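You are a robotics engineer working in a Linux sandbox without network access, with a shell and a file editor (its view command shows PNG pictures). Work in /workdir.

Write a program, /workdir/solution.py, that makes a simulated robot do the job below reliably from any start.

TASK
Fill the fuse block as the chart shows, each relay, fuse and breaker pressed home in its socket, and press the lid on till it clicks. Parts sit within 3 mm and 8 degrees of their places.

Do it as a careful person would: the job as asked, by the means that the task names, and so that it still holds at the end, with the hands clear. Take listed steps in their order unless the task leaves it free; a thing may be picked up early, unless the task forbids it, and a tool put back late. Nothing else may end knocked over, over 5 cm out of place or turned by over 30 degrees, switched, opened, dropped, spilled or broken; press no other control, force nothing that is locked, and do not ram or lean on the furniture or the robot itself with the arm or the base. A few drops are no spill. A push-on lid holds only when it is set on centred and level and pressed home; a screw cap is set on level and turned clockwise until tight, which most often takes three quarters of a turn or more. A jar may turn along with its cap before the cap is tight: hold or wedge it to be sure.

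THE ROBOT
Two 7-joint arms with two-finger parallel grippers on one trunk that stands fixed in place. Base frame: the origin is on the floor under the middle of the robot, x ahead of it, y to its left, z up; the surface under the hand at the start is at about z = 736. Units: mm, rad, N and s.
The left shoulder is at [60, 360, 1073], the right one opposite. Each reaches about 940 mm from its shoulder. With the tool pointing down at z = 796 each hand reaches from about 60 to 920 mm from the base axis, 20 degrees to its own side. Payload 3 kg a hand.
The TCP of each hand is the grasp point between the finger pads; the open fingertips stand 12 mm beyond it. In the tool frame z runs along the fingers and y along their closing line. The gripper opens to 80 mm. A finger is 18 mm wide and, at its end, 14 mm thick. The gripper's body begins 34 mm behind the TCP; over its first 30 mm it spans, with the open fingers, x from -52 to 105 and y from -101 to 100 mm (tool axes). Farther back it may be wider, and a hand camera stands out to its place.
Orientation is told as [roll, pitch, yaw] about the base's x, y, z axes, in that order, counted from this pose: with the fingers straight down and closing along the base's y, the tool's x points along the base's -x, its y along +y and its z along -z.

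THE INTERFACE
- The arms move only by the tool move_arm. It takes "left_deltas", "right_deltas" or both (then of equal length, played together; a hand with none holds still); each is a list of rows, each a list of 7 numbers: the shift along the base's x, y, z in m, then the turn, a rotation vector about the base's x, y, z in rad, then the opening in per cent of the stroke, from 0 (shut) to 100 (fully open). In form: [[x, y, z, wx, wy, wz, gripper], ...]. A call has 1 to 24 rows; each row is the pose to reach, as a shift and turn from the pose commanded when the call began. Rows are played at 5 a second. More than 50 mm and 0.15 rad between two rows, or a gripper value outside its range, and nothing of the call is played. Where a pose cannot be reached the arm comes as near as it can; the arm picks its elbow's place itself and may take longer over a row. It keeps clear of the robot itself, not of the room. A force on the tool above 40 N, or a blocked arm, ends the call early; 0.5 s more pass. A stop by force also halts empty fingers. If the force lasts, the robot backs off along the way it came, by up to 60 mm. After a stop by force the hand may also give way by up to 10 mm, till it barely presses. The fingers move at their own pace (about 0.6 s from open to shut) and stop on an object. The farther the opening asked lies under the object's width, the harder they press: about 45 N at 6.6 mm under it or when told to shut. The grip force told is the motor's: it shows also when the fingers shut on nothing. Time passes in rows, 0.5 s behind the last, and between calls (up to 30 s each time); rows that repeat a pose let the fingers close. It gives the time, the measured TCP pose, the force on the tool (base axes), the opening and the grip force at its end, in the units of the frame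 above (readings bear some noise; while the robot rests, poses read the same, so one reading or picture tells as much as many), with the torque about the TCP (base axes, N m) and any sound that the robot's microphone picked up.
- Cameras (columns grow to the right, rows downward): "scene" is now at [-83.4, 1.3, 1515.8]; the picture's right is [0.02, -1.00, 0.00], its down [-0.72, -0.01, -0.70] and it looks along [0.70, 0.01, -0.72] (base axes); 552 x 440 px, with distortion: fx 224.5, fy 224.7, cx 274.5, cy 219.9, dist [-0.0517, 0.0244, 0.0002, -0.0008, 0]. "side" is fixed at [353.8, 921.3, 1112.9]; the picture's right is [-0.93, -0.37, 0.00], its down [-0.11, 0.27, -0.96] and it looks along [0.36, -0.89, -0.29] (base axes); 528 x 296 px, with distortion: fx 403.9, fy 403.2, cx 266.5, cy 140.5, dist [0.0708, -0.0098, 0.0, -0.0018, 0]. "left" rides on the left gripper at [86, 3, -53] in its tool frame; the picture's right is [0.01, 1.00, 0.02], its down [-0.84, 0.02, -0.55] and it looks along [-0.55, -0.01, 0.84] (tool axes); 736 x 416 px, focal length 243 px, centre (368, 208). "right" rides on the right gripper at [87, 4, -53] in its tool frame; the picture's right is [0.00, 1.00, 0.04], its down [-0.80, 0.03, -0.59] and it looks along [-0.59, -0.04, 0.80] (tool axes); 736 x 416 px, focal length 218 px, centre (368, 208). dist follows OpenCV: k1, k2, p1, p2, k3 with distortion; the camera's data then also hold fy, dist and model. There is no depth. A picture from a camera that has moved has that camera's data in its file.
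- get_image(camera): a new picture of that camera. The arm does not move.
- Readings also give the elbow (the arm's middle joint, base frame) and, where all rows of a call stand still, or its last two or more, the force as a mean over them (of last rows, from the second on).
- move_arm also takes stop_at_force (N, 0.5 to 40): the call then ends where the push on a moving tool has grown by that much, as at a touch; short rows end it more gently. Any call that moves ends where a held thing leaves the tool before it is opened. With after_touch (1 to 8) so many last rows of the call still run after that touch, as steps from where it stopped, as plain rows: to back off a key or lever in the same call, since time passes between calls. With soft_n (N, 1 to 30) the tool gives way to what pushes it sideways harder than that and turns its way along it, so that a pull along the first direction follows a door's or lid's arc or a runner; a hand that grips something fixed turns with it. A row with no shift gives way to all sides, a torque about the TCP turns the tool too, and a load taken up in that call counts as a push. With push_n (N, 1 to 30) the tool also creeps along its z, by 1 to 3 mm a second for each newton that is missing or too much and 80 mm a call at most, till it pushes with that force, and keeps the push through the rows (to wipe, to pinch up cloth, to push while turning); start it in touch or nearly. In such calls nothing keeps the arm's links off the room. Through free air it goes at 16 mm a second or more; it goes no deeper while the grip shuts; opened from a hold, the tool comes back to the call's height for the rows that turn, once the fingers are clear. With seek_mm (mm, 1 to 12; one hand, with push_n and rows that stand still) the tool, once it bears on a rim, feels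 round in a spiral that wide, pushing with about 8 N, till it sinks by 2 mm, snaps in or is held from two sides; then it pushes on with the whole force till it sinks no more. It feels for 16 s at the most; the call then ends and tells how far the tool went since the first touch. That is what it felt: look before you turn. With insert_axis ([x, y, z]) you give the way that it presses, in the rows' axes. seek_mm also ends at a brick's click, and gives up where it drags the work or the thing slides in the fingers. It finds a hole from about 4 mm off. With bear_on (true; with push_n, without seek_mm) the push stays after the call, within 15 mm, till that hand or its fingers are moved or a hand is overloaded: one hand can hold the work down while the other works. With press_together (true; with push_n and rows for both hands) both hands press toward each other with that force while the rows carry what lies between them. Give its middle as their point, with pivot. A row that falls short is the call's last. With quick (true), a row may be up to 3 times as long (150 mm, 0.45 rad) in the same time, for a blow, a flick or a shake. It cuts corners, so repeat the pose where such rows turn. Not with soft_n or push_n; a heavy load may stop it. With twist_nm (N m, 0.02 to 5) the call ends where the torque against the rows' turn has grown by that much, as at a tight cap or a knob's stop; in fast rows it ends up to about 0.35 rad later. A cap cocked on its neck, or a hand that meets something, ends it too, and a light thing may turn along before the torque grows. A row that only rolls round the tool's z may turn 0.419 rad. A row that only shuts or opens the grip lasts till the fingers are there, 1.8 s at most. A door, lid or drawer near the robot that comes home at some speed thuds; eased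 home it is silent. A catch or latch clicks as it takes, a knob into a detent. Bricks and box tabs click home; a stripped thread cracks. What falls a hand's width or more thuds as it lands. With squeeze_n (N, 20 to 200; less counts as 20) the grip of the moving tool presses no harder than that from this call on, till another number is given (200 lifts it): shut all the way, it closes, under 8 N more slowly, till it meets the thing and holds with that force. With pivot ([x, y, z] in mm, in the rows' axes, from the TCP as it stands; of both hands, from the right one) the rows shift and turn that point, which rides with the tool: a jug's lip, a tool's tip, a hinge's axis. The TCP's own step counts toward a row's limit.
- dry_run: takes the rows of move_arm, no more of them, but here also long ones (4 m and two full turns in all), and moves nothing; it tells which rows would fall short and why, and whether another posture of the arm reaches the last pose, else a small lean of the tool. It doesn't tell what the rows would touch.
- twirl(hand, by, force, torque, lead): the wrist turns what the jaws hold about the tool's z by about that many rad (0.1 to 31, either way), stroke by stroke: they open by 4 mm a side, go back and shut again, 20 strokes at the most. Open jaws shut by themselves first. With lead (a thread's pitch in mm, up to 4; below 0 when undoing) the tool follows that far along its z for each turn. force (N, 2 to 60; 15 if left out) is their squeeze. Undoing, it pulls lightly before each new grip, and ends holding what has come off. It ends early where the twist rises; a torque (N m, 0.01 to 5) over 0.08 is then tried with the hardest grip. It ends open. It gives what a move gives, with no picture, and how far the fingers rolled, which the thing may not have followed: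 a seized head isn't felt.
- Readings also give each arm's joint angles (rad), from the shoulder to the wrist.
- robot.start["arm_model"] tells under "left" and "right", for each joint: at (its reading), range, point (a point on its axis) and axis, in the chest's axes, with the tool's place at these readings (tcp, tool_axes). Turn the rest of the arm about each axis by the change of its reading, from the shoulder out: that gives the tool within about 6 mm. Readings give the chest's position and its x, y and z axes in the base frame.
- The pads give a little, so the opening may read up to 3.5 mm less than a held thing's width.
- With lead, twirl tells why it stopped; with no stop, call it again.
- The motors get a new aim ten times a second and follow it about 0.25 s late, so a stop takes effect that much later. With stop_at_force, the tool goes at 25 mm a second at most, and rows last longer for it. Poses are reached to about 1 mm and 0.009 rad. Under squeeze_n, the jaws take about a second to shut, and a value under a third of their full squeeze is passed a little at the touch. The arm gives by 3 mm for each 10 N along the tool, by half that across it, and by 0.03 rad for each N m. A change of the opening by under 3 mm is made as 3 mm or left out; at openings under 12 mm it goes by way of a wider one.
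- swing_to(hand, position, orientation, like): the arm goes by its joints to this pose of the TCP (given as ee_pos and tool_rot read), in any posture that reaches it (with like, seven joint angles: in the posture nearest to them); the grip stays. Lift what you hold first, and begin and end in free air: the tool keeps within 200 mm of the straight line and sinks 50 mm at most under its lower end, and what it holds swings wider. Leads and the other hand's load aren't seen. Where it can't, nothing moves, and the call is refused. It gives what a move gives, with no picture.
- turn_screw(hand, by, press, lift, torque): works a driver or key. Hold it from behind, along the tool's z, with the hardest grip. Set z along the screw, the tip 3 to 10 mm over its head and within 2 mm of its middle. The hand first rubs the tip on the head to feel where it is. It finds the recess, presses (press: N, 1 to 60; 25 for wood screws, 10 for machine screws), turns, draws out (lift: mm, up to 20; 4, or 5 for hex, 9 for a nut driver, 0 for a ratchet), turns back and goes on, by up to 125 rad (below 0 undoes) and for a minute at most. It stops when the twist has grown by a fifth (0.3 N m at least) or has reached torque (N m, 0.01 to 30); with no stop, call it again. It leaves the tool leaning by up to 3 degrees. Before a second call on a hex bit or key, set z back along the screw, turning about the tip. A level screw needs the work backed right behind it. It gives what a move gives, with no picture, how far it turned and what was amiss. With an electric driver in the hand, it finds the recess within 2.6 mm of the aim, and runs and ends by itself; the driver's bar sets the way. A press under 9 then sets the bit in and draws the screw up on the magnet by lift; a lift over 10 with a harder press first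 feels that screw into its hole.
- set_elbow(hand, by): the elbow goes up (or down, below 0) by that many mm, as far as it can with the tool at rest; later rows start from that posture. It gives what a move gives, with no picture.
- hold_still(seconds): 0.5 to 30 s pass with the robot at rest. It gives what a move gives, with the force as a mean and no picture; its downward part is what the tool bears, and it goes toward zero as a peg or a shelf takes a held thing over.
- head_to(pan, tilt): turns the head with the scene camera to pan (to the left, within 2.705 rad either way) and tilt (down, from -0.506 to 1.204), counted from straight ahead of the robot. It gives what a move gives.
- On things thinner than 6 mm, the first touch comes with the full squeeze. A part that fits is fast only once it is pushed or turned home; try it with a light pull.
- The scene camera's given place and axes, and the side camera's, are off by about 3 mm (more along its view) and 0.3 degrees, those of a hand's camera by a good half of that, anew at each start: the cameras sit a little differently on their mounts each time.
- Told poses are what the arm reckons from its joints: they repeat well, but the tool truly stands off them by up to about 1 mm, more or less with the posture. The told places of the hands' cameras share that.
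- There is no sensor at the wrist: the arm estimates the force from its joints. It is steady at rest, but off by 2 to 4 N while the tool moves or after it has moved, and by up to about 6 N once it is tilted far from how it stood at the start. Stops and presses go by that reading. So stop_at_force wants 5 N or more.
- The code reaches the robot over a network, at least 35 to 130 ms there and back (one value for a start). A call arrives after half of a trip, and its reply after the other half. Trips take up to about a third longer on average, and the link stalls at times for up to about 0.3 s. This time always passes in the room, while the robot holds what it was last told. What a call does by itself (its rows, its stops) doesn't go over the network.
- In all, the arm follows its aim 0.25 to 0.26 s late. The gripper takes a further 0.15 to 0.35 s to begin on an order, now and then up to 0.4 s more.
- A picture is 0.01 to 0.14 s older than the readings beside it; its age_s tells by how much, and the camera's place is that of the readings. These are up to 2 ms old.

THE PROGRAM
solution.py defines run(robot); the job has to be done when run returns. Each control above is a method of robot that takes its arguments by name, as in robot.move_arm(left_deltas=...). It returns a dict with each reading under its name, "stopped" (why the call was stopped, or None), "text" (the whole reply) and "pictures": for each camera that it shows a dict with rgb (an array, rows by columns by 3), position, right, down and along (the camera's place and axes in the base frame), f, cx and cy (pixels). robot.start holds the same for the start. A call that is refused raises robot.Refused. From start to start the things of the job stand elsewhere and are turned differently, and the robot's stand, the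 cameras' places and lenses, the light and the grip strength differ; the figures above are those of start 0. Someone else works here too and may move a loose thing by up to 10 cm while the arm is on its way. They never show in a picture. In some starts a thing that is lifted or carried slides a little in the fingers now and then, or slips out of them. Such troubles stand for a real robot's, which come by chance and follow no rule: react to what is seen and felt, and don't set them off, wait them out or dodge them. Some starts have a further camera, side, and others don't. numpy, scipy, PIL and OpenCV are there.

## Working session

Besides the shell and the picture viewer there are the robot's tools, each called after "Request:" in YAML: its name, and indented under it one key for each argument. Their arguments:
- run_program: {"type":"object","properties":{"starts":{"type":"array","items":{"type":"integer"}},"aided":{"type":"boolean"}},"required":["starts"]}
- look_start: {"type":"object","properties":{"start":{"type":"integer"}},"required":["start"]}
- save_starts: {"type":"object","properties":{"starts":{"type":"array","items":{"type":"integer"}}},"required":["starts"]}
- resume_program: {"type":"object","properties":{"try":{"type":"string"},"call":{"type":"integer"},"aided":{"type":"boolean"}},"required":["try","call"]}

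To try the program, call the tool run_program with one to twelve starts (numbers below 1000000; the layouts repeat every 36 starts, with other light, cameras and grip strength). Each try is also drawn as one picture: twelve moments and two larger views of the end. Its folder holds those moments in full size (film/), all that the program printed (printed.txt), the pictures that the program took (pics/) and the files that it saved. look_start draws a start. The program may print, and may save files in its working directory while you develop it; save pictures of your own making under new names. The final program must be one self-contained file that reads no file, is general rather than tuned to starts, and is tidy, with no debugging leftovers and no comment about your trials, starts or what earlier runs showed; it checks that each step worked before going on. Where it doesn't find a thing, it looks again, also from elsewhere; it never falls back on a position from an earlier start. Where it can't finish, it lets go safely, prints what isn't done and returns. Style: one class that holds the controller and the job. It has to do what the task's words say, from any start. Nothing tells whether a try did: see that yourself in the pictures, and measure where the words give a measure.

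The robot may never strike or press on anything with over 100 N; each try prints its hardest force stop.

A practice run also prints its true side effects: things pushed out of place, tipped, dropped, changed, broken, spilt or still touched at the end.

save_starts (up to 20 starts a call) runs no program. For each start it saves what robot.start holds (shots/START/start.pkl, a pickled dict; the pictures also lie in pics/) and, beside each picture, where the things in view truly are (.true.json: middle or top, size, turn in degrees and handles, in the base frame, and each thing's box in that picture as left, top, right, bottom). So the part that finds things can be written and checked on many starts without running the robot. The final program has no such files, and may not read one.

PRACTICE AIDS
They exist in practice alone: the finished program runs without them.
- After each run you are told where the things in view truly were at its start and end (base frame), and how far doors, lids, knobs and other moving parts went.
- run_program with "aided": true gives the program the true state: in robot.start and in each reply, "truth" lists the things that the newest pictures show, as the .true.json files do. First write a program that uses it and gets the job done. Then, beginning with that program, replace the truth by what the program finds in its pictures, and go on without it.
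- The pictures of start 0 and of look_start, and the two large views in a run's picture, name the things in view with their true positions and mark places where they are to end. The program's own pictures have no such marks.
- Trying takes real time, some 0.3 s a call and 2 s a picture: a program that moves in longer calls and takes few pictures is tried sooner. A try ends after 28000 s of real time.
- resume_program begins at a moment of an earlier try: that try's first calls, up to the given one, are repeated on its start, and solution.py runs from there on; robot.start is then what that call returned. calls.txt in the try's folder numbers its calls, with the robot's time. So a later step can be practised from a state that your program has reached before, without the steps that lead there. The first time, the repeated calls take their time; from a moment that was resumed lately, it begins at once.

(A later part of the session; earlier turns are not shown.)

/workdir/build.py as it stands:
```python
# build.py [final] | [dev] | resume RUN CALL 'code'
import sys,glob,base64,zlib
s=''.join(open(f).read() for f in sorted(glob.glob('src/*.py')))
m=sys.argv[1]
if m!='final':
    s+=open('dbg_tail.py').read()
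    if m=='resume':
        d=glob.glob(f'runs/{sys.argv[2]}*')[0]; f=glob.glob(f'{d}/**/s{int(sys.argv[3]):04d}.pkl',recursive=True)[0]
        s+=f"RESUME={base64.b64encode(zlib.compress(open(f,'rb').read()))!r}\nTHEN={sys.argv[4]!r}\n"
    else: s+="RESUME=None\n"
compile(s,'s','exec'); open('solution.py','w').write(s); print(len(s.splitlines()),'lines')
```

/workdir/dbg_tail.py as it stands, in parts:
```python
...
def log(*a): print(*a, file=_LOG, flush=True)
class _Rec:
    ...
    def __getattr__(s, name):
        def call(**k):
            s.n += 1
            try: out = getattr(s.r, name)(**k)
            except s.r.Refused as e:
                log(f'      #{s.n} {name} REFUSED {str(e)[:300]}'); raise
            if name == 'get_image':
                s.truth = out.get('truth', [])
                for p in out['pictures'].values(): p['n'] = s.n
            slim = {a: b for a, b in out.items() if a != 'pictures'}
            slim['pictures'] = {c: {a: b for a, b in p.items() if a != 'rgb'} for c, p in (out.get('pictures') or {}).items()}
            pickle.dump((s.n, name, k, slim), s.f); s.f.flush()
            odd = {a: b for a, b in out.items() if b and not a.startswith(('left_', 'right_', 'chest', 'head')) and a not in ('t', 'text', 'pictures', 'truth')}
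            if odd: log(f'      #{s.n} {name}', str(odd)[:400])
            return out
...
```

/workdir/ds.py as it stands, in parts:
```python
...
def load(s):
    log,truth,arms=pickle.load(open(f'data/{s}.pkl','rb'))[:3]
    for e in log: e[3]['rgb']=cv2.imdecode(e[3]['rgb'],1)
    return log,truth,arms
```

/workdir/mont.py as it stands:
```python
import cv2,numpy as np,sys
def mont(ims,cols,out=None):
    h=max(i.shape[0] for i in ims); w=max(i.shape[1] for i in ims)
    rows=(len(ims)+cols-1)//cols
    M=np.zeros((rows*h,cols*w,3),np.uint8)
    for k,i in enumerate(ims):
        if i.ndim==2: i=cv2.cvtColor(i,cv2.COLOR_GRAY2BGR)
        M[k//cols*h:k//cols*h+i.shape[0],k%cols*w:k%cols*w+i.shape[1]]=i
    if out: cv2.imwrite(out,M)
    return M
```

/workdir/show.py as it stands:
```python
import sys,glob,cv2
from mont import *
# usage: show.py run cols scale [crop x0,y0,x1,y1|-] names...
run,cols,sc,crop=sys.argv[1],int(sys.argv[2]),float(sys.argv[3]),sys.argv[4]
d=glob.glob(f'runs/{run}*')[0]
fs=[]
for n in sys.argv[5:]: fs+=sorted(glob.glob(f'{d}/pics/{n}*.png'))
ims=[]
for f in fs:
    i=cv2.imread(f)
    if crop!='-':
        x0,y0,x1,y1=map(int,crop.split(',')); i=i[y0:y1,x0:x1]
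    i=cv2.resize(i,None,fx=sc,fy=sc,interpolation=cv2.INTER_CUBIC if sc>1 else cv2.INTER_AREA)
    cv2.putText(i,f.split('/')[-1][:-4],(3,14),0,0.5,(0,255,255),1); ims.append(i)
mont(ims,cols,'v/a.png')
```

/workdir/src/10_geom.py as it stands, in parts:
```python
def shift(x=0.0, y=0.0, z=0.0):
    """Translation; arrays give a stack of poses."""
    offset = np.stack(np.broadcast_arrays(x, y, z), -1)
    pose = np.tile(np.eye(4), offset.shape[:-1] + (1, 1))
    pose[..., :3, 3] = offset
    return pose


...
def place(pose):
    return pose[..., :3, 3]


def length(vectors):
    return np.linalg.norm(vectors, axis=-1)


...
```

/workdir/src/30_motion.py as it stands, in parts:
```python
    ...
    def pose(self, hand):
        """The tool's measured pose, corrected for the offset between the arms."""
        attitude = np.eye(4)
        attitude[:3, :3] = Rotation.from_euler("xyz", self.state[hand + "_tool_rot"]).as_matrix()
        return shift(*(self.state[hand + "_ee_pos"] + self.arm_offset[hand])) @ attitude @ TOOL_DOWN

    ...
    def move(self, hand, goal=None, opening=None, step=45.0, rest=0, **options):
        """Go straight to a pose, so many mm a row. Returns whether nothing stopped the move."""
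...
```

Request:
run_program:
  starts: [0]
  aided: true

```text
start 0: the program ran to its end; ended at 659 s after 434 calls; force stops 0; side effects: none; picture: runs/014_start0/film.png
truly, at the start (base frame, mm): large relay middle [849.0, 274.0, 751.0], turned 176.0 degrees; large relay middle [568.0, 115.0, 751.0], turned -56.0 degrees; large relay middle [770.0, 231.0, 751.0], turned 131.0 degrees; small relay middle [699.0, 441.0, 744.0], turned 116.0 degrees; small relay middle [739.0, 359.0, 744.0], turned -18.0 degrees; small relay middle [466.0, 185.0, 744.0], turned 85.0 degrees; small relay middle [782.0, 147.0, 744.0], turned 6.0 degrees; red fuse middle [865.0, -140.0, 740.0], turned -23.0 degrees; green fuse middle [867.0, -44.0, 740.0], turned -108.0 degrees; blue fuse middle [711.0, -232.0, 740.0], turned 82.0 degrees; circuit breaker middle [737.0, -300.0, 742.0], turned 92.0 degrees; yellow fuse middle [737.0, -347.0, 740.0], turned 24.0 degrees; orange fuse middle [819.0, -212.0, 740.0], turned 112.0 degrees; green fuse middle [503.0, -218.0, 740.0], turned 0.0 degrees; circuit breaker middle [556.0, -29.0, 742.0], turned -178.0 degrees; fuse block lid middle [866.0, -378.0, 766.0], turned 63.0 degrees
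truly, at the end (base frame, mm): large relay middle [849.0, 274.0, 751.0], turned 176.0 degrees; large relay middle [490.0, 75.0, 751.0], turned 0.0 degrees; large relay middle [770.0, 231.0, 751.0], turned 131.0 degrees; small relay middle [699.0, 441.0, 744.0], turned 116.0 degrees; small relay middle [739.0, 359.0, 744.0], turned -18.0 degrees; small relay middle [466.0, 185.0, 744.0], turned 85.0 degrees; small relay middle [388.0, 0.0, 744.0], turned 88.0 degrees; red fuse middle [517.0, -49.0, 740.0], turned -89.0 degrees; green fuse middle [367.0, -200.0, 740.0], turned -90.0 degrees; blue fuse middle [711.0, -232.0, 740.0], turned 82.0 degrees; circuit breaker middle [737.0, -300.0, 742.0], turned 92.0 degrees; yellow fuse middle [737.0, -347.0, 740.0], turned 24.0 degrees; orange fuse middle [819.0, -212.0, 740.0], turned 112.0 degrees; green fuse middle [503.0, -218.0, 740.0], turned 0.0 degrees; circuit breaker middle [648.0, -24.0, 788.0], turned 88.0 degrees; fuse block lid middle [866.0, -378.0, 766.0], turned 63.0 degrees
Trying again: the small relay did not snap in.
Not in place: large relay, large relay, large relay, small relay, small relay, small relay, small relay, fuse, fuse, fuse, fuse, fuse, fuse, breaker, lid
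```

```bash
cd /workdir && ls runs/014_start0 | head -50 | tr '\n' ' '; head -110 runs/014_start0/log.txt | cut -c1-260
```

```text
calls.pkl calls.txt film film.png log.txt o0074_i.jpg o0084_g.jpg o0091_g.jpg o0109_i.jpg o0124_i.jpg o0138_i.jpg o0148_i.jpg o0158_i.jpg o0172_i.jpg o0183_g.jpg o0190_g.jpg o0203_i.jpg o0213_i.jpg o0227_i.jpg o0241_i.jpg o0255_i.jpg o0269_i.jpg o0283_i.jpg o0297_i.jpg o0311_i.jpg o0325_i.jpg o0339_i.jpg o0353_i.jpg o0367_i.jpg o0381_i.jpg o0395_i.jpg o0409_i.jpg o0423_i.jpg pics printed.txt s0047.pkl s0069.pkl s0104.pkl s0119.pkl s0134.pkl s0144.pkl s0154.pkl s0168.pkl s0199.pkl s0209.pkl s0223.pkl s0237.pkl s0251.pkl s0265.pkl s0279.pkl      0 #0 find_block
    59 #47  calibrate [<n=6>, <n=10>, <n=14> +7] -> None (14.4s)
         ground [697.5   2.7 737. ] -2.0345595658769096 1.04858978537302 {'left': array([-0.1,  0.5, -0.3]), 'right': array([ 0.1, -0.5,  0.3])} {'left': array([89., 88., 86.]), 'right': array([92., 92., 86.])}
    59 #47  read_chart [<n=24>, <n=47>] -> <shape [1000.     5.3  863.3] ax[-0.86, 0.11, 0.5] score=0.66> (3.6s)
          [('f', 1, 0.78), ('f', 130, 0.65), ('f', -141, 0.65), ('b', 36, 0.04), ('f', 53, 0.83), ('f', 28, 0.78), ('f', 130, 0.66), ('b', 36, 0.04)]
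     0 #0 find_block -> [<n=6>, <n=10>, <n=14> +7] (22.1s)
    59 #47 survey 250 [<n=6>, <n=10>, <n=14> +7]
   114 #69  find_holder left [<n=6>, <n=10>, <n=14> +17] -> <shape [668.2 259.3 737. ] ax[0.0, 0.0, 1.0] score=0.70> (0.1s)
   114 #69  find_holder right [<n=6>, <n=10>, <n=14> +17] -> <shape [ 650.1 -250.9  737. ] ax[0.0, 0.0, 1.0] score=0.66> (0.1s)
   114 #69  find_lid [<n=6>, <n=10>, <n=14> +17] -> <lid [ 864.6 -378.8  759.2] ax[0.0, 0.0, 1.0] score=0.55> (0.3s)
          <lid [ 864.6 -378.8  759.2] ax[0.0, 0.0, 1.0] score=0.55>
          <fuse [860.1 -42.4 740.9] ax[-0.95, 0.31, 0.0] hue 129/0.58 score=0.78>
          <fuse [ 824.5 -210.6  740.9] ax[0.93, 0.37, 0.0] hue 25/0.67 score=0.78>
          <fuse [ 862.4 -146.8  740.9] ax[-0.38, -0.93, 0.0] hue 2/0.72 score=0.73>
          <small relay [782.2 141.3 744.7] ax[0.1, -0.99, 0.0] hue 41/0.03 score=0.71>
          <fuse [ 503.2 -225.4  740.9] ax[-0.0, -1.0, 0.0] hue 127/0.50 score=0.71>
          <fuse [ 717.7 -234.   740.9] ax[0.99, -0.13, 0.0] hue -137/0.58 score=0.70>
          <small relay [703.8 442.5 744.7] ax[0.91, 0.42, 0.0] hue 27/0.03 score=0.62>
          <small relay [737.4 353.5 744.7] ax[-0.3, -0.95, 0.0] hue 38/0.03 score=0.61>
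          <breaker [555.6 -22.5 742.3] ax[-0.03, 1.0, 0.0] hue 22/0.02 score=0.49>
          <fuse [ 740.1 -353.1  740.9] ax[0.42, -0.91, 0.0] hue 51/0.62 score=0.47>
          <small relay [471.8 183.8 744.7] ax[1.0, -0.09, 0.0] hue 42/0.03 score=0.46>
          <large relay [773.1 226.7 751.5] ax[0.66, -0.75, 0.0] hue 12/0.05 score=0.44>
          <large relay [564.3 119.7 751.5] ax[-0.55, 0.83, 0.0] hue 3/0.04 score=0.44>
          <breaker [ 743.2 -299.9  742.3] ax[1.0, 0.04, 0.0] hue 15/0.01 score=0.42>
          <breaker [696.1 201.7 769.8] ax[0.0, -0.0, -1.0] hue 36/0.08 score=0.36>
          <large relay [855.1 273.5 751.5] ax[0.99, -0.1, 0.0] hue 28/0.06 score=0.33>
   114 #69 attempt <small relay [782.2 141.3 744.7] ax[0.1, -0.99, 0.0] hue 41/0.03 score=0.71>
   114 #69  inspect [782.2 141.3 744.7] -> [<small relay [782.2 141.3 744.7] ax[0.1, -0.99, 0.0] hue 35/0.03 score=0.71>] (1.2s)
         ~small relay d=[-0.4 -0.6  0.7] tilt 90
   149 #74  plan_pick <small relay [782.2 141.3 744.7] ax[0.1, -0.99, 0.0] hue 35/0.03 score=0.71> {} -> <left [780.7 155.  751.6] z[0.02, -0.17, -0.98] purpose=pass width=23.60 play=13> (0.0s)
   149 #74  pick <small relay [782.2 141.3 744.7] ax[0.1, -0.99, 0.0] hue 35/0.03 score=0.71> <left [780.7 155.  751.6] z[0.02, -0.17, -0.98] purpose=pass width=23.60 play=13>
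      #76 move_arm {"left joints allow a turn about the tool's z of": [2.618, -3.665]}
      #77 move_arm {"left joints allow a turn about the tool's z of": [2.618, -3.665]}
      #78 move_arm {"left joints allow a turn about the tool's z of": [2.618, -3.665]}
   155 #77   take left <> [782.2 141.3 744.7] 23.60 -> True (0.0s)
         opening 22.8
      #79 move_arm {"left joints allow a turn about the tool's z of": [2.618, -3.665]}
   158 #79  hand_over left [4]
      #82 move_arm {"right joints allow a turn about the tool's z of": [1.047, -4.538]}
   164 #84   measure_grip left [<n=83>, <n=84>] -> 0.47 (0.0s)
         in hand <small relay [-13.8   0.    8.2] ax[-0.99, -0.0, 0.17] width=23.60> ~small relay d=[-0.4 -0.6  1. ] tilt 44
      #85 move_arm {"right joints allow a turn about the tool's z of": [1.222, -4.363]}
      #86 move_arm {"right joints allow a turn about the tool's z of": [1.222, -4.363]}
      #87 move_arm {"right joints allow a turn about the tool's z of": [1.222, -4.363]}
   168 #86   take right <> [499.6 -14.2 858.6] 23.59 -> True (0.0s)
         opening 22.8
      #88 move_arm {"left joints allow a turn about the tool's z of": [1.047, -4.538]}
      #89 move_arm {"left joints allow a turn about the tool's z of": [1.047, -4.538]}
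   171 #91   measure_grip right [<n=90>, <n=91>] -> 0.48 (0.1s)
         in hand <small relay [-0.6 -0.  11.4] ax[-0.01, 0.0, -1.0] width=23.59> ~small relay d=[ 0.2 -0.6  0.3] tilt 44
      #92 move_arm {"left joints allow a turn about the tool's z of": [1.047, -4.363]}
   177 #93  press_home right <small relay [747.2  28.2 794.1] ax[0.0, 0.0, 1.0] hue 42/0.05>
      #95 move_arm {"right joints allow a turn about the tool's z of": [1.571, -4.363]}
      #97 move_arm {"right joints allow a turn about the tool's z of": [1.571, -4.363]}
      #98 move_arm {'stopped': 'stopped in row 4 (right hand): it sank and bears again, or is held from two sides; the commanded pose is now the measured one', "right joints allow a turn about the tool's z of": [1.745, -4.363], 'the right tool went since the f
      #99 move_arm {"right joints allow a turn about the tool's z of": [1.745, -4.363]}
   177 #93  press_home RAISED the small relay did not snap in
   191 #99  lay_down right
      #101 move_arm {"right joints allow a turn about the tool's z of": [1.92, -4.887]}
      #102 move_arm {"right joints allow a turn about the tool's z of": [1.92, -4.712]}
      #103 move_arm {"right joints allow a turn about the tool's z of": [1.92, -4.712]}
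      #104 move_arm {"right joints allow a turn about the tool's z of": [1.745, -4.887]}
   199 #104 attempt <large relay [564.3 119.7 751.5] ax[-0.55, 0.83, 0.0] hue 3/0.04 score=0.44>
   199 #104  inspect [564.3 119.7 751.5] -> [<large relay [564.3 119.4 751.5] ax[-0.57, 0.82, 0.0] hue 16/0.05 score=0.76>] (0.9s)
         ~large relay d=[-0.6 -0.   0.5] tilt 90
   206 #109  plan_pick <large relay [564.3 119.4 751.5] ax[-0.57, 0.82, 0.0] hue 16/0.05 score=0.76> {} -> <left [564.3 119.4 751.5] z[0.0, 0.0, -1.0] purpose=move width=28.90 play=13> (0.0s)
   206 #109  pick <large relay [564.3 119.4 751.5] ax[-0.57, 0.82, 0.0] hue 16/0.05 score=0.76> <left [564.3 119.4 751.5] z[0.0, 0.0, -1.0] purpose=move width=28.90 play=13>
      #111 move_arm {"left joints allow a turn about the tool's z of": [3.84, -3.316]}
      #112 move_arm {"left joints allow a turn about the tool's z of": [3.84, -3.316]}
      #113 move_arm {"left joints allow a turn about the tool's z of": [3.84, -3.316]}
   211 #112   take left <> [564.3 119.4 751.5] 28.90 -> True (0.0s)
         opening 29.3
      #114 move_arm {"left joints allow a turn about the tool's z of": [3.84, -3.316]}
   214 #114  lay_down left
      #116 move_arm {"left joints allow a turn about the tool's z of": [5.061, -2.269]}
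      #117 move_arm {"left joints allow a turn about the tool's z of": [5.061, -2.269]}
      #118 move_arm {"left joints allow a turn about the tool's z of": [5.061, -2.269]}
      #119 move_arm {"left joints allow a turn about the tool's z of": [4.887, -1.571]}
   222 #119 attempt <breaker [555.6 -22.5 742.3] ax[-0.03, 1.0, 0.0] hue 22/0.02 score=0.49>
   222 #119  inspect [555.6 -22.5 742.3] -> [<breaker [554.7 -18.8 742.3] ax[-0.07, 1.0, 0.0] hue 23/0.01 score=0.47>] (1.1s)
         ~circuit breaker d=[-0.9  3.6  0.3] tilt 91
   229 #124  plan_pick <breaker [554.7 -18.8 742.3] ax[-0.07, 1.0, 0.0] hue 23/0.01 score=0.47> {} -> <right [554.7 -18.8 750.2] z[0.0, 0.0, -1.0] purpose=move width=30.40 play=13> (0.0s)
   229 #124  pick <breaker [554.7 -18.8 742.3] ax[-0.07, 1.0, 0.0] hue 23/0.01 score=0.47> <right [554.7 -18.8 750.2] z[0.0, 0.0, -1.0] purpose=move width=30.40 play=13>
      #126 move_arm {"right joints allow a turn about the tool's z of": [3.665, -3.142]}
      #127 move_arm {"right joints allow a turn about the tool's z of": [3.665, -3.142]}
      #128 move_arm {"right joints allow a turn about the tool's z of": [3.665, -3.142]}
   235 #127   take right <> [554.7 -18.8 742.3] 30.40 -> True (0.0s)
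         opening 29.6
      #129 move_arm {"right joints allow a turn about the tool's z of": [3.665, -3.142]}
   239 #129  lay_down right
      #131 move_arm {"right joints allow a turn about the tool's z of": [5.411, -1.745]}
      #132 move_arm {"right joints allow a turn about the tool's z of": [5.411, -1.745]}
      #133 move_arm {"right joints allow a turn about the tool's z of": [5.411, -1.745]}
      #134 move_arm {"right joints allow a turn about the tool's z of": [5.236, -1.745]}
   247 #134 attempt <fuse [860.1 -42.4 740.9] ax[-0.95, 0.31, 0.0] hue 129/0.58 score=0.78>
   247 #134  inspect [860.1 -42.4 740.9] -> [<fuse [860.3 -42.8 740.9] ax[-0.95, 0.31, 0.0] hue 129/0.52 score=0.68>] (0.8s)
         ~green fuse d=[-0.4 -0.9  0.9] tilt 87
   252 #138  plan_pick <fuse [860.3 -42.8 740.9] ax[-0.95, 0.31, 0.0] hue 129/0.52 score=0.68> {} -> None (0.0s)
   252 #138  plan_slide <fuse [860.3 -42.8 740.9] ax[-0.95, 0.31, 0.0] hue 129/0.52 score=0.68> -> <right [860.4 -42.9 758.8] z[0.5, -0.02, -0.87] slide[ -7.3 -23.9   0. ]> (1.0s)
   252 #138  slide <fuse [860.3 -42.8 740.9] ax[-0.95, 0.31, 0.0] hue 129/0.52 score=0.68> <right [860.4 -42.9 758.8] z[0.5, -0.02, -0.87] slide[ -7.3 -23.9   0. ]>
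      #140 move_arm {"right joints allow a turn about the tool's z of": [4.887, -1.396]}
      #141 move_arm {'stopped': "stopped in row 15 (right hand): the force on the tool changed by as much as was asked; the commanded pose now lies on the row's line, as far along as the tool got", "right joints allow a turn about the tool's z of": [4.887, -1.
      #142 move_arm {"right joints allow a turn about the tool's z of": [4.887, -1.222]}
      #143 move_arm {"right joints allow a turn about the tool's z of": [5.061, -1.396]}
      #144 move_arm {"right joints allow a turn about the tool's z of": [5.061, -1.396]}
   265 #144 attempt <fuse [853.  -65.1 740.9] ax[-0.95, 0.31, 0.0] hue 129/0.52 score=0.68>
   265 #144  inspect [853.  -65.1 740.9] -> [<fuse [852.6 -65.4 740.9] ax[-0.95, 0.32, 0.0] hue 129/0.52 score=0.76>] (0.8s)
         ~green fuse d=[-0.1 -0.5  0.9] tilt 87
   268 #148  plan_pick <fuse [852.6 -65.4 740.9] ax[-0.95, 0.32, 0.0] hue 129/0.52 score=0.76> {} -> None (0.0s)
```

```bash
cd /workdir && sed -i "s/and a not in ('t', 'text', 'pictures', 'truth')}/and a not in ('t', 'text', 'pictures', 'truth') and 'joints allow' not in a}/; s/str(odd)\[:400\]/str({a[-24:]: str(b).split(';')[0][-70:] for a, b in odd.items()})[:400]/" dbg_tail.py
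cat > cl.py <<'EOF'
import pickle,glob,sys
def calls(run):
    f=open(glob.glob(f'runs/{run}*')[0]+'/calls.pkl','rb'); o={}
    while True:
        try: c=pickle.load(f); o[c[0]]=c
        except EOFError: return o
if __name__=='__main__':
    C=calls(sys.argv[1]); h=sys.argv[4] if len(sys.argv)>4 else None
    for n in range(int(sys.argv[2]),int(sys.argv[3])+1):
        _,name,k,r=C[n]; hand=h or k.get('hand') or k.get('camera') or ('left' if 'left_deltas' in k else 'right')
        if name=='get_image': print(n,name,k); continue
        print(n,name,hand,{a:b for a,b in k.items() if not a.endswith('deltas') and a not in('hand','position','orientation','like')},r['t'],r[hand+'_ee_pos'],r[hand+'_tool_rot'],'F',r[hand+'_wrist_force'],'o',r[hand+'_opening'],{a[-40:]:str(b)[-160:] for a,b in r.items() if b and not a.startswith(('left_','right_','chest','head')) and a not in('t','text','pictures','truth') and 'joints allow' not in a})
EOF
python cl.py 014 94 99; grep -v "joints allow" runs/014_start0/log.txt | sed -n 78,125p | cut -c1-230; python show.py 014 2 1 - 083 084 090 091 096
```

```text
94 swing_to right {} 179.9 [746.6, 28.1, 905.5] [0.001, -0.005, -0.038] F [0.2, 0.7, 0.7] o 22.8 {}
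95 move_arm right {} 181.3 [746.0, 28.7, 827.4] [0.0, -0.012, -0.031] F [0.2, 1.0, -0.6] o 22.8 {}
96 get_image {'camera': 'right'}
97 move_arm right {'stop_at_force': 10} 182.6 [746.8, 29.0, 817.9] [0.0, -0.002, -0.036] F [-0.1, -0.1, 0.3] o 22.8 {}
98 move_arm right {'push_n': 28, 'seek_mm': 5, 'insert_axis': [0, 0, -1]} 189.6 [745.1, 28.7, 808.3] [0.009, -0.036, -0.029] F [0.6, 1.6, -0.7] o 22.8 {'stopped': 'stopped in row 4 (right hand): it sank and bears again, or is held from two sides; the commanded pose is now the measured one', 'he right tool went since the first touch': '[-1.5, -0.7, -4.5]', 'stopped in row 4 (right hand)': 'it sank and bears again, or is held from two sides; the commanded pose is now the measured one'}
99 move_arm right {} 190.9 [745.5, 28.1, 909.0] [0.014, -0.038, -0.03] F [0.0, 1.0, 0.7] o 22.8 {}
   290 #161   take right <> [ 795.5 -157.7  740.9] 30.40 -> True (0.0s)
         opening 30.0
   294 #163  lay_down right
   303 #168 attempt <breaker [510.4 -50.  743.3] ax[-1.0, -0.0, 0.01]>
   303 #168  inspect [510.4 -50.  743.3] -> [<breaker [511.4 -50.2 742.3] ax[-1.0, -0.01, 0.0] hue 21/0.01 score=0.49>] (1.0s)
         ~circuit breaker d=[-4.  -1.1  0.3] tilt 91
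   306 #172  plan_pick <breaker [511.4 -50.2 742.3] ax[-1.0, -0.01, 0.0] hue 21/0.01 score=0.49> {} -> <left [522.4 -50.1 751.6] z[-0.17, -0.0, -0.98] purpose=pass width=30.40 play=13> (0.0s)
   306 #172  pick <breaker [511.4 -50.2 742.3] ax[-1.0, -0.01, 0.0] hue 21/0.01 score=0.49> <left [522.4 -50.1 751.6] z[-0.17, -0.0, -0.98] purpose=pass width=30.40 play=13>
   318 #176   take left <> [511.4 -50.2 742.3] 30.40 -> True (0.0s)
         opening 30.4
   321 #178  hand_over left [4]
   328 #183   measure_grip left [<n=182>, <n=183>] -> 0.25 (0.0s)
         in hand <breaker [-5.6  0.  11. ] ax[-0.98, -0.0, 0.21] width=30.40> ~circuit breaker d=[ 0.4 -0.9  0.4] tilt 47
   331 #185   take right <> [499.5 -11.7 849.9] 10.49 -> True (0.0s)
         opening 9.9
   334 #190   measure_grip right [<n=189>, <n=190>] -> 0.28 (0.0s)
         in hand <breaker [ 0.5  0.  11. ] ax[0.01, 0.0, -1.0] width=10.49> ~circuit breaker d=[-0.8 -1.5  0.6] tilt 47
   340 #192  press_home right <breaker [647.7 -24.9 794.9] ax[0.0, 0.0, 1.0] hue 36/0.04>
   355 #199 attempt <fuse [ 862.4 -146.8  740.9] ax[-0.38, -0.93, 0.0] hue 2/0.72 score=0.73>
   355 #199  inspect [ 862.4 -146.8  740.9] -> [<fuse [ 862.8 -145.4  740.9] ax[-0.38, -0.92, 0.0] hue 2/0.64 score=0.70>] (0.5s)
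         ~red fuse d=[0.4 0.7 0.9] tilt 87
   358 #203  plan_pick <fuse [ 862.8 -145.4  740.9] ax[-0.38, -0.92, 0.0] hue 2/0.64 score=0.70> {} -> None (0.0s)
   358 #203  plan_slide <fuse [ 862.8 -145.4  740.9] ax[-0.38, -0.92, 0.0] hue 2/0.64 score=0.70> -> <right [ 864.9 -146.8  758.5] z[0.29, -0.18, -0.94] slide[-44.2 -23.4   0. ]> (0.1s)
   358 #203  slide <fuse [ 862.8 -145.4  740.9] ax[-0.38, -0.92, 0.0] hue 2/0.64 score=0.70> <right [ 864.9 -146.8  758.5] z[0.29, -0.18, -0.94] slide[-44.2 -23.4   0. ]>
   370 #209 attempt <fuse [ 819.4 -167.9  740.9] ax[-0.38, -0.92, 0.0] hue 2/0.64 score=0.70>
   370 #209  inspect [ 819.4 -167.9  740.9] -> [<fuse [ 818.8 -169.   740.9] ax[-0.41, -0.91, 0.0] hue 2/0.70 score=0.88>, <fuse [ 824.7 -210.7  740.9] ax[0.93, 0.37, 0.0] hue 25/0.74 score=0.80>] (0.7s)
         ~red fuse d=[-0.4 -1.   0.9] tilt 87
   373 #213  plan_pick <fuse [ 818.8 -169.   740.9] ax[-0.41, -0.91, 0.0] hue 2/0.70 score=0.88> {} -> <right [ 818.1 -170.8  751.6] z[0.07, 0.16, -0.98] purpose=move width=30.40 play=13> (0.0s)
   373 #213  pick <fuse [ 818.8 -169.   740.9] ax[-0.41, -0.91, 0.0] hue 2/0.70 score=0.88> <right [ 818.1 -170.8  751.6] z[0.07, 0.16, -0.98] purpose=move width=30.40 play=13>
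   380 #216   take right <> [ 818.8 -169.   740.9] 30.40 -> True (0.0s)
         opening 30.0
   383 #218  lay_down right
   392 #223 attempt <fuse [510.6 -50.4 741.8] ax[-1.0, 0.01, 0.0]>
   392 #223  inspect [510.6 -50.4 741.8] -> [<fuse [511.1 -49.7 740.9] ax[-1.0, 0.0, 0.0] hue 2/0.82 score=0.82>] (0.5s)
         ~red fuse d=[ 0.7 -0.7  0.9] tilt 87
   395 #227  plan_pick <fuse [511.1 -49.7 740.9] ax[-1.0, 0.0, 0.0] hue 2/0.82 score=0.82> {} -> <right [511.1 -49.7 750.2] z[0.0, 0.0, -1.0] purpose=move width=30.40 play=13> (0.0s)
   395 #227  pick <fuse [511.1 -49.7 740.9] ax[-1.0, 0.0, 0.0] hue 2/0.82 score=0.82> <right [511.1 -49.7 750.2] z[0.0, 0.0, -1.0] purpose=move width=30.40 play=13>
   400 #230   take right <> [511.1 -49.7 740.9] 30.40 -> True (0.0s)
         opening 30.0
   403 #232  lay_down right
   409 #237 attempt <fuse [510.  -49.9 741.4] ax[-1.0, -0.0, 0.0]>
   409 #237  inspect [510.  -49.9 741.4] -> [<fuse [509.8 -50.8 740.9] ax[-1.0, -0.01, 0.0] hue 2/0.80 score=0.85>] (0.5s)
         ~red fuse d=[ 0.4 -0.7  0.9] tilt 87
   412 #241  plan_pick <fuse [509.8 -50.8 740.9] ax[-1.0, -0.01, 0.0] hue 2/0.80 score=0.85> {} -> <right [509.8 -50.8 750.2] z[-0.0, 0.0, -1.0] purpose=move width=30.40 play=13> (0.0s)
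   412 #241  pick <fuse [509.8 -50.8 740.9] ax[-1.0, -0.01, 0.0] hue 2/0.80 score=0.85> <right [509.8 -50.8 750.2] z[-0.0, 0.0, -1.0] purpose=move width=30.40 play=13>
   417 #244   take right <> [509.8 -50.8 740.9] 30.40 -> True (0.0s)
         opening 30.0
   421 #246  lay_down rightTraceback (most recent call last):
  File "/workdir/show.py", line 15, in <module>
    mont(ims,cols,'v/a.png')
    ~~~~^^^^^^^^^^^^^^^^^^^^
  File "/workdir/mont.py", line 3, in mont
    h=max(i.shape[0] for i in ims); w=max(i.shape[1] for i in ims)
ValueError: max() iterable argument is empty
```

View /workdir/v/a.png

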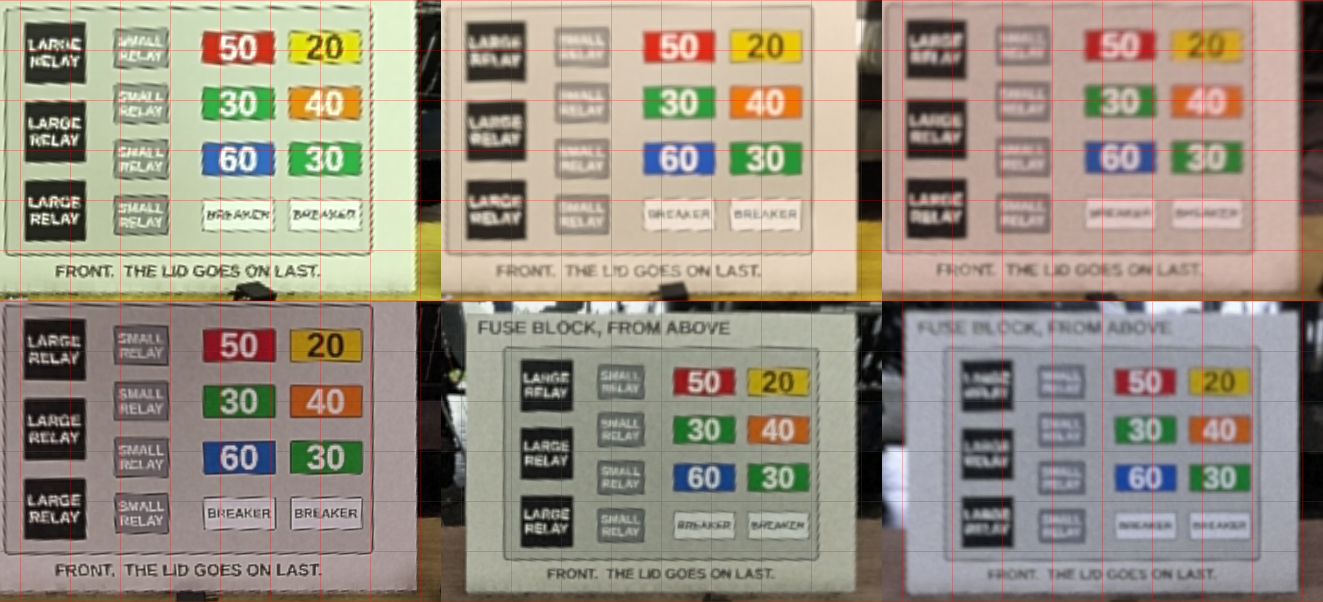

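```bash
cd /workdir && ls runs/014_start0/pics/*.png | xargs -n1 basename | sed 's/.png//' | tr '\n' ' ' | cut -c1-1500; grep -n get_image runs/014_start0/calls.txt | head -40 | cut -d: -f1 | tr '\n' ' '
```

```text
000_left 000_right 000_scene 000_side 005_left 008_left 010_left 012_left 015_left 017_left 019_left 021_left 024_left 026_left 028_left 032_right 035_right 037_right 039_right 042_right 044_right 046_right 048_right 051_right 053_right 055_right 059_left 061_left 064_left 066_left 069_left 073_right 075_right 077_right 080_right 082_right 086_left 088_left 099_left 100_right 106_left 107_right 113_right 127_left 129_left 143_right 146_right 159_right 161_right 170_right 172_right 181_right 184_right 197_right 199_right 210_left 211_right 217_left 218_right 224_right 231_right 233_right 241_right 243_right 256_right 258_right 271_right 273_right 286_right 288_right 301_right 303_right 315_right 317_right 330_right 332_right 345_right 347_right 359_right 362_right 374_right 376_right 389_right 391_right 403_right 405_right 418_right 420_right 432_right 435_right 447_right 449_right 462_right 464_right 
4 6 8 10 12 14 16 18 20 22 24 27 29 31 33 35 37 39 41 43 45 47 50 52 54 56 58 61 63 65 67 69 72 74 83 84 90 91 96 107 
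```

```bash
cd /workdir && cat >> cl.py <<'EOF'
def pics(run):
    d=glob.glob(f'runs/{run}*')[0]; C=calls(run)
    fs=sorted([f for f in glob.glob(d+'/pics/*.png') if not f.split('/')[-1].startswith('000_')],key=lambda f:int(f.split('/')[-1].split('_')[0]))
    ns=[n for n in C if C[n][1]=='get_image']
    return dict(zip(ns,fs[len(fs)-len(ns):]))
EOF
cat > show.py <<'EOF'
import sys,glob,cv2
from mont import *
from cl import pics
# usage: show.py run cols scale [crop x0,y0,x1,y1|-] callnumbers | overlay globs (o...)
run,cols,sc,crop=sys.argv[1],int(sys.argv[2]),float(sys.argv[3]),sys.argv[4]
d=glob.glob(f'runs/{run}*')[0]; P=pics(run); fs=[]
for n in sys.argv[5:]: fs+=[(f.split('/')[-1][1:-4],f) for f in sorted(glob.glob(f'{d}/{n}*.jpg'))] if n[0]=='o' else [(n+P[int(n)].split('_')[-1][0],P[int(n)])]
ims=[]
for n,f in fs:
    i=cv2.imread(f)
    if crop!='-':
        x0,y0,x1,y1=map(int,crop.split(',')); i=i[y0:y1,x0:x1]
    i=cv2.resize(i,None,fx=sc,fy=sc,interpolation=cv2.INTER_CUBIC if sc>1 else cv2.INTER_AREA)
    cv2.putText(i,n,(3,i.shape[0]-5),0,0.5,(0,255,255),1); ims.append(i)
mont(ims,cols,'v/a.png')
EOF
python show.py 014 2 0.9 - 83 84 90 91 96 195
```

```text
(no output)
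```

View /workdir/v/a.png

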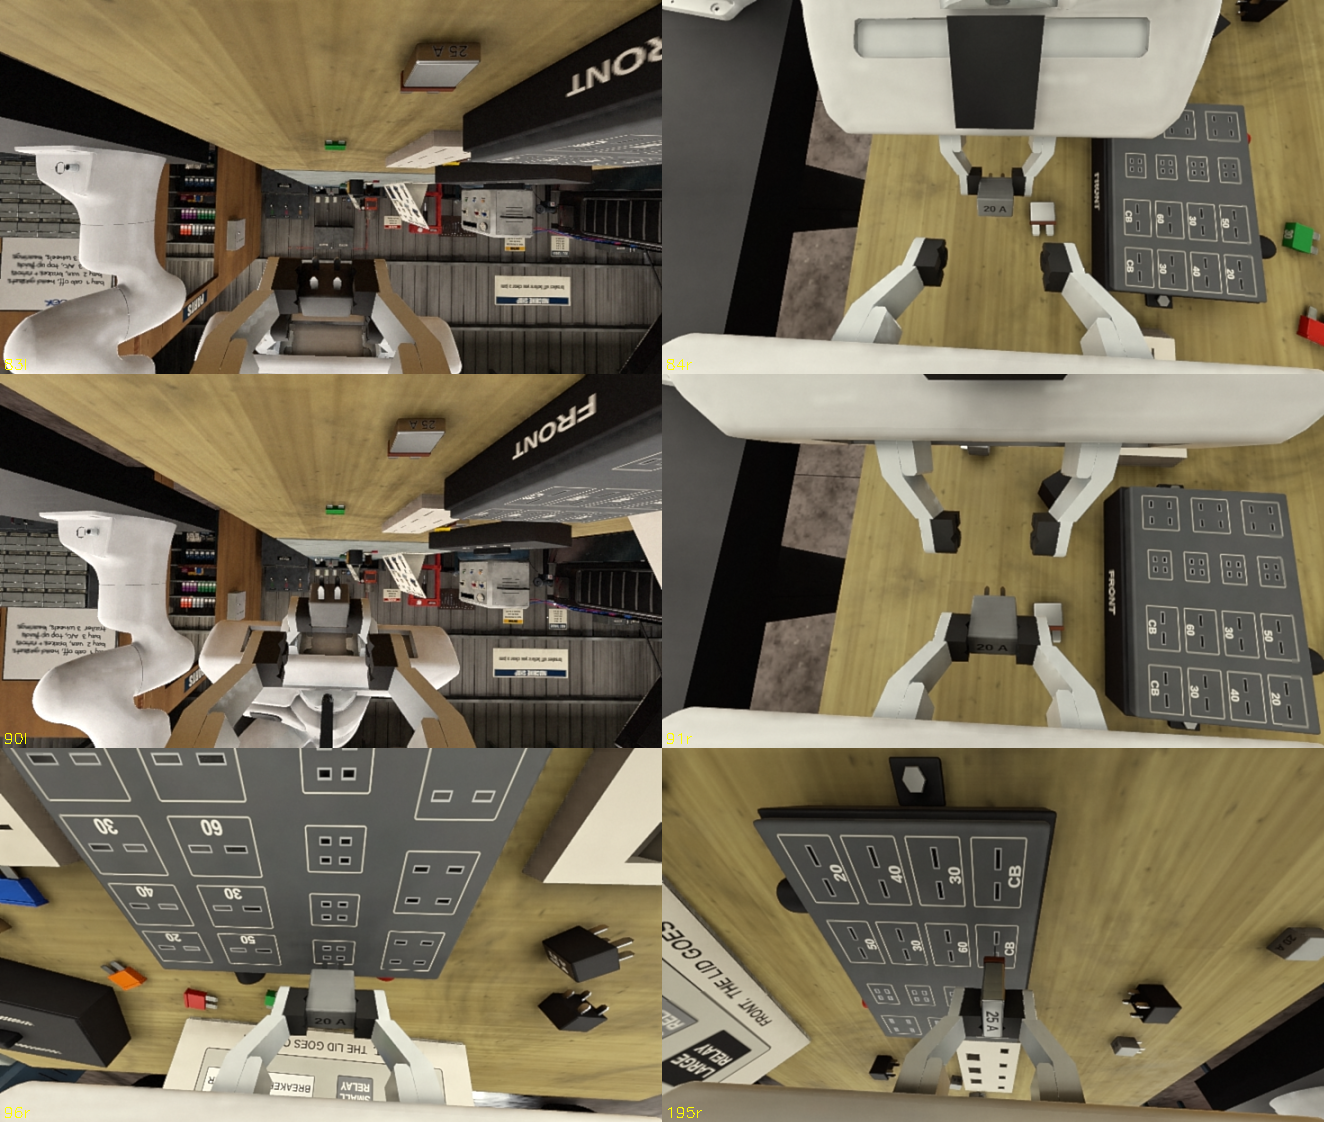

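```bash
cd /workdir && cat > /tmp/then.py <<'EOF'
h='right'; j.asked_opening[h]=0
def rep(j,tag):
    s=j.state; j.robot.get_image(camera='right'); p=place(j.pose('right'))
    t=min([t for t in j.robot.truth if 'relay' in t['name']],key=lambda t:length(p-t['centre']))
    log(tag,s['right_ee_pos'],s['right_tool_rot'],s['right_wrist_force'],s['right_wrist_torque'],t['centre'],t['yaw'],t['tilt'],t['foot_top_z'])
rep(j,'start')
P=j.pose(h)
for d in range(2,24,2):
    j.move(h,shift(z=-d)@P,rest=2); rep(j,d)
    if 'snap' in str(j.state.get('heard')): break
EOF
python build.py resume 014 69 "$(cat /tmp/then.py)"
```

```text
1397 lines
```

Request:
resume_program:
  try: "014_start0"
  call: 97
  aided: true

```text
start 0: the program ran to its end; ended at 191 s after 15 calls; force stops 0; side effects: pdc small is still touched; picture: runs/015_start0/film.png
truly, at the start (base frame, mm): large relay middle [849.0, 274.0, 751.0], turned 176.0 degrees; large relay middle [568.0, 115.0, 751.0], turned -56.0 degrees; large relay middle [770.0, 231.0, 751.0], turned 131.0 degrees; small relay middle [699.0, 441.0, 744.0], turned 116.0 degrees; small relay middle [739.0, 359.0, 744.0], turned -18.0 degrees; small relay middle [466.0, 185.0, 744.0], turned 85.0 degrees; small relay middle [782.0, 147.0, 744.0], turned 6.0 degrees; red fuse middle [865.0, -140.0, 740.0], turned -23.0 degrees; green fuse middle [867.0, -44.0, 740.0], turned -108.0 degrees; blue fuse middle [711.0, -232.0, 740.0], turned 82.0 degrees; circuit breaker middle [737.0, -300.0, 742.0], turned 92.0 degrees; yellow fuse middle [737.0, -347.0, 740.0], turned 24.0 degrees; orange fuse middle [819.0, -212.0, 740.0], turned 112.0 degrees; green fuse middle [503.0, -218.0, 740.0], turned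 0.0 degrees; circuit breaker middle [556.0, -29.0, 742.0], turned -178.0 degrees; fuse block lid middle [866.0, -378.0, 766.0], turned 63.0 degrees
truly, at the end (base frame, mm): large relay middle [849.0, 274.0, 751.0], turned 176.0 degrees; large relay middle [568.0, 115.0, 751.0], turned -56.0 degrees; large relay middle [770.0, 231.0, 751.0], turned 131.0 degrees; small relay middle [699.0, 441.0, 744.0], turned 116.0 degrees; small relay middle [739.0, 359.0, 744.0], turned -18.0 degrees; small relay middle [466.0, 185.0, 744.0], turned 85.0 degrees; small relay middle [747.0, 29.0, 788.0], turned 88.0 degrees; red fuse middle [865.0, -140.0, 740.0], turned -23.0 degrees; green fuse middle [867.0, -44.0, 740.0], turned -108.0 degrees; blue fuse middle [711.0, -232.0, 740.0], turned 82.0 degrees; circuit breaker middle [737.0, -300.0, 742.0], turned 92.0 degrees; yellow fuse middle [737.0, -347.0, 740.0], turned 24.0 degrees; orange fuse middle [819.0, -212.0, 740.0], turned 112.0 degrees; green fuse middle [503.0, -218.0, 740.0], turned 0.0 degrees; circuit breaker middle [556.0, -29.0, 742.0], turned -178.0 degrees; fuse block lid middle [866.0, -378.0, 766.0], turned 63.0 degrees
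```

```bash
cd /workdir && cat runs/015*/log.txt | cut -c1-220;  python cl.py 014 193 199 | cut -c1-420
```

```text
start [746.8, 29.1, 818.0] [0.0, -0.002, -0.037] [-0.1, -0.1, 0.3] [0.11, -0.05, 0.37] [748.0, 29.0, 801.0] 88.0 0 [783.0, 820.0]
2 [746.6, 29.0, 815.6] [-0.002, -0.002, -0.037] [0.0, 0.6, 0.4] [-0.04, -0.01, 0.42] [748.0, 29.0, 799.0] 88.0 0 [780.0, 817.0]
4 [746.7, 29.3, 814.7] [-0.002, 0.0, -0.037] [-0.9, 0.4, 1.8] [0.03, 0.01, 0.41] [747.0, 29.0, 798.0] 88.0 0 [780.0, 816.0]
6 [746.7, 29.4, 813.2] [0.0, 0.0, -0.037] [-1.7, 0.6, 3.8] [0.09, -0.03, 0.38] [747.0, 29.0, 797.0] 88.0 0 [778.0, 815.0]
8 [746.4, 29.1, 812.5] [0.002, -0.009, -0.035] [-3.8, -0.1, 7.4] [0.2, 0.13, 0.33] [747.0, 29.0, 796.0] 88.0 1 [777.0, 814.0]
10 [747.0, 29.1, 810.2] [-0.002, 0.005, -0.038] [-7.1, -3.1, 12.0] [0.11, 0.16, 0.29] [747.0, 29.0, 793.0] 87.0 1 [775.0, 812.0]
12 [746.4, 29.0, 809.5] [0.003, 0.0, -0.035] [-10.7, -5.1, 17.8] [0.04, 0.41, 0.22] [747.0, 29.0, 793.0] 88.0 0 [774.0, 811.0]
      #83 move_arm {'heard': 'snap'}
14 [747.0, 28.9, 804.8] [0.003, -0.005, -0.04] [-11.1, -5.3, 19.1] [-0.09, 0.39, 0.4] [747.0, 29.0, 788.0] 88.0 0 [770.0, 807.0]
END 190.9
193 swing_to right {} 342.6 [647.5, -23.8, 905.6] [0.0, 0.007, 1.532] F [0.8, 0.8, -1.3] o 9.9 {}
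194 move_arm right {} 344.1 [647.7, -24.3, 830.6] [0.002, 0.007, 1.541] F [-0.1, 1.4, -0.4] o 9.9 {}
195 get_image {'camera': 'right'}
196 move_arm right {'stop_at_force': 10} 345.3 [647.9, -23.5, 821.1] [0.002, 0.009, 1.532] F [0.2, 1.1, -0.2] o 9.9 {}
197 move_arm right {'push_n': 28, 'seek_mm': 5, 'insert_axis': [0, 0, -1]} 352.0 [647.8, -23.9, 806.2] [-0.012, 0.006, 1.531] F [3.0, 2.4, -0.8] o 9.9 {'stopped': 'stopped in row 4 (right hand): it sank and bears again, or is held from two sides; the commanded pose is now the measured one', 'he right tool went since the first touch': '[-0.3, -0.2, -1.1]', 'heard': 'snap', 'stopped in row 4 (right hand)': 'it sank and
198 move_arm right {} 353.4 [647.7, -24.0, 806.3] [-0.021, -0.004, 1.531] F [1.5, 0.5, -0.3] o 15.6 {}
199 move_arm right {} 354.6 [647.8, -24.5, 905.8] [-0.017, -0.004, 1.531] F [0.9, 0.3, -0.5] o 15.6 {}
```

```bash
cd /workdir && cat > /tmp/then.py <<'EOF'
h='right'; j.asked_opening[h]=0
def rep(j,tag):
    s=j.state; j.robot.get_image(camera='right'); p=place(j.pose('right'))
    t=min([t for t in j.robot.truth if 'relay' in t['name']],key=lambda t:length(p-t['centre']))
    log(tag,s['t'],s['right_ee_pos'],s['right_tool_rot'],s['right_wrist_force'],t['centre'],t['yaw'],t['tilt'],t['foot_top_z'])
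P=j.pose(h)
for dx,dy in ((0,0),(1,0),(-1,0),(0,1),(0,-1),(2,0),(-2,0),(0,2),(0,-2),(3,0),(0,-3),(0,0)):
    Q=shift(dx,dy)@P; j.move(h,Q); j.move(h,Q); a=place(j.pose(h))-place(P)
    j.move(h,shift(z=-22)@j.pose(h),step=2,stop_at_force=12); rep(j,a[:2])
    j.move(h,shift(z=P[2,3]-j.pose(h)[2,3])@j.pose(h),step=3)
for k in range(2):
    j.move(h,rest=6,push_n=28); rep(j,'push')
    j.move(h,shift(z=30)@j.pose(h),step=3); rep(j,'pull'); j.move(h,P); j.move(h,P)
j.move(h,shift(z=-40)@j.pose(h),step=2,stop_at_force=30); rep(j,'stop30')
EOF
python build.py resume 014 69 "$(cat /tmp/then.py)"
```

```text
1397 lines
```

Request:
resume_program:
  try: "014_start0"
  call: 97
  aided: true

```text
start 0: the program ran to its end; ended at 257 s after 74 calls; force stops 0; side effects: pdc small is still touched; picture: runs/016_start0/film.png
truly, at the start (base frame, mm): large relay middle [849.0, 274.0, 751.0], turned 176.0 degrees; large relay middle [568.0, 115.0, 751.0], turned -56.0 degrees; large relay middle [770.0, 231.0, 751.0], turned 131.0 degrees; small relay middle [699.0, 441.0, 744.0], turned 116.0 degrees; small relay middle [739.0, 359.0, 744.0], turned -18.0 degrees; small relay middle [466.0, 185.0, 744.0], turned 85.0 degrees; small relay middle [782.0, 147.0, 744.0], turned 6.0 degrees; red fuse middle [865.0, -140.0, 740.0], turned -23.0 degrees; green fuse middle [867.0, -44.0, 740.0], turned -108.0 degrees; blue fuse middle [711.0, -232.0, 740.0], turned 82.0 degrees; circuit breaker middle [737.0, -300.0, 742.0], turned 92.0 degrees; yellow fuse middle [737.0, -347.0, 740.0], turned 24.0 degrees; orange fuse middle [819.0, -212.0, 740.0], turned 112.0 degrees; green fuse middle [503.0, -218.0, 740.0], turned 0.0 degrees; circuit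 breaker middle [556.0, -29.0, 742.0], turned -178.0 degrees; fuse block lid middle [866.0, -378.0, 766.0], turned 63.0 degrees
truly, at the end (base frame, mm): large relay middle [849.0, 274.0, 751.0], turned 176.0 degrees; large relay middle [568.0, 115.0, 751.0], turned -56.0 degrees; large relay middle [770.0, 231.0, 751.0], turned 131.0 degrees; small relay middle [699.0, 441.0, 744.0], turned 116.0 degrees; small relay middle [739.0, 359.0, 744.0], turned -18.0 degrees; small relay middle [466.0, 185.0, 744.0], turned 85.0 degrees; small relay middle [747.0, 29.0, 788.0], turned 88.0 degrees; red fuse middle [865.0, -140.0, 740.0], turned -23.0 degrees; green fuse middle [867.0, -44.0, 740.0], turned -108.0 degrees; blue fuse middle [711.0, -232.0, 740.0], turned 82.0 degrees; circuit breaker middle [737.0, -300.0, 742.0], turned 92.0 degrees; yellow fuse middle [737.0, -347.0, 740.0], turned 24.0 degrees; orange fuse middle [819.0, -212.0, 740.0], turned 112.0 degrees; green fuse middle [503.0, -218.0, 740.0], turned 0.0 degrees; circuit breaker middle [556.0, -29.0, 742.0], turned -178.0 degrees; fuse block lid middle [866.0, -378.0, 766.0], turned 63.0 degrees
```

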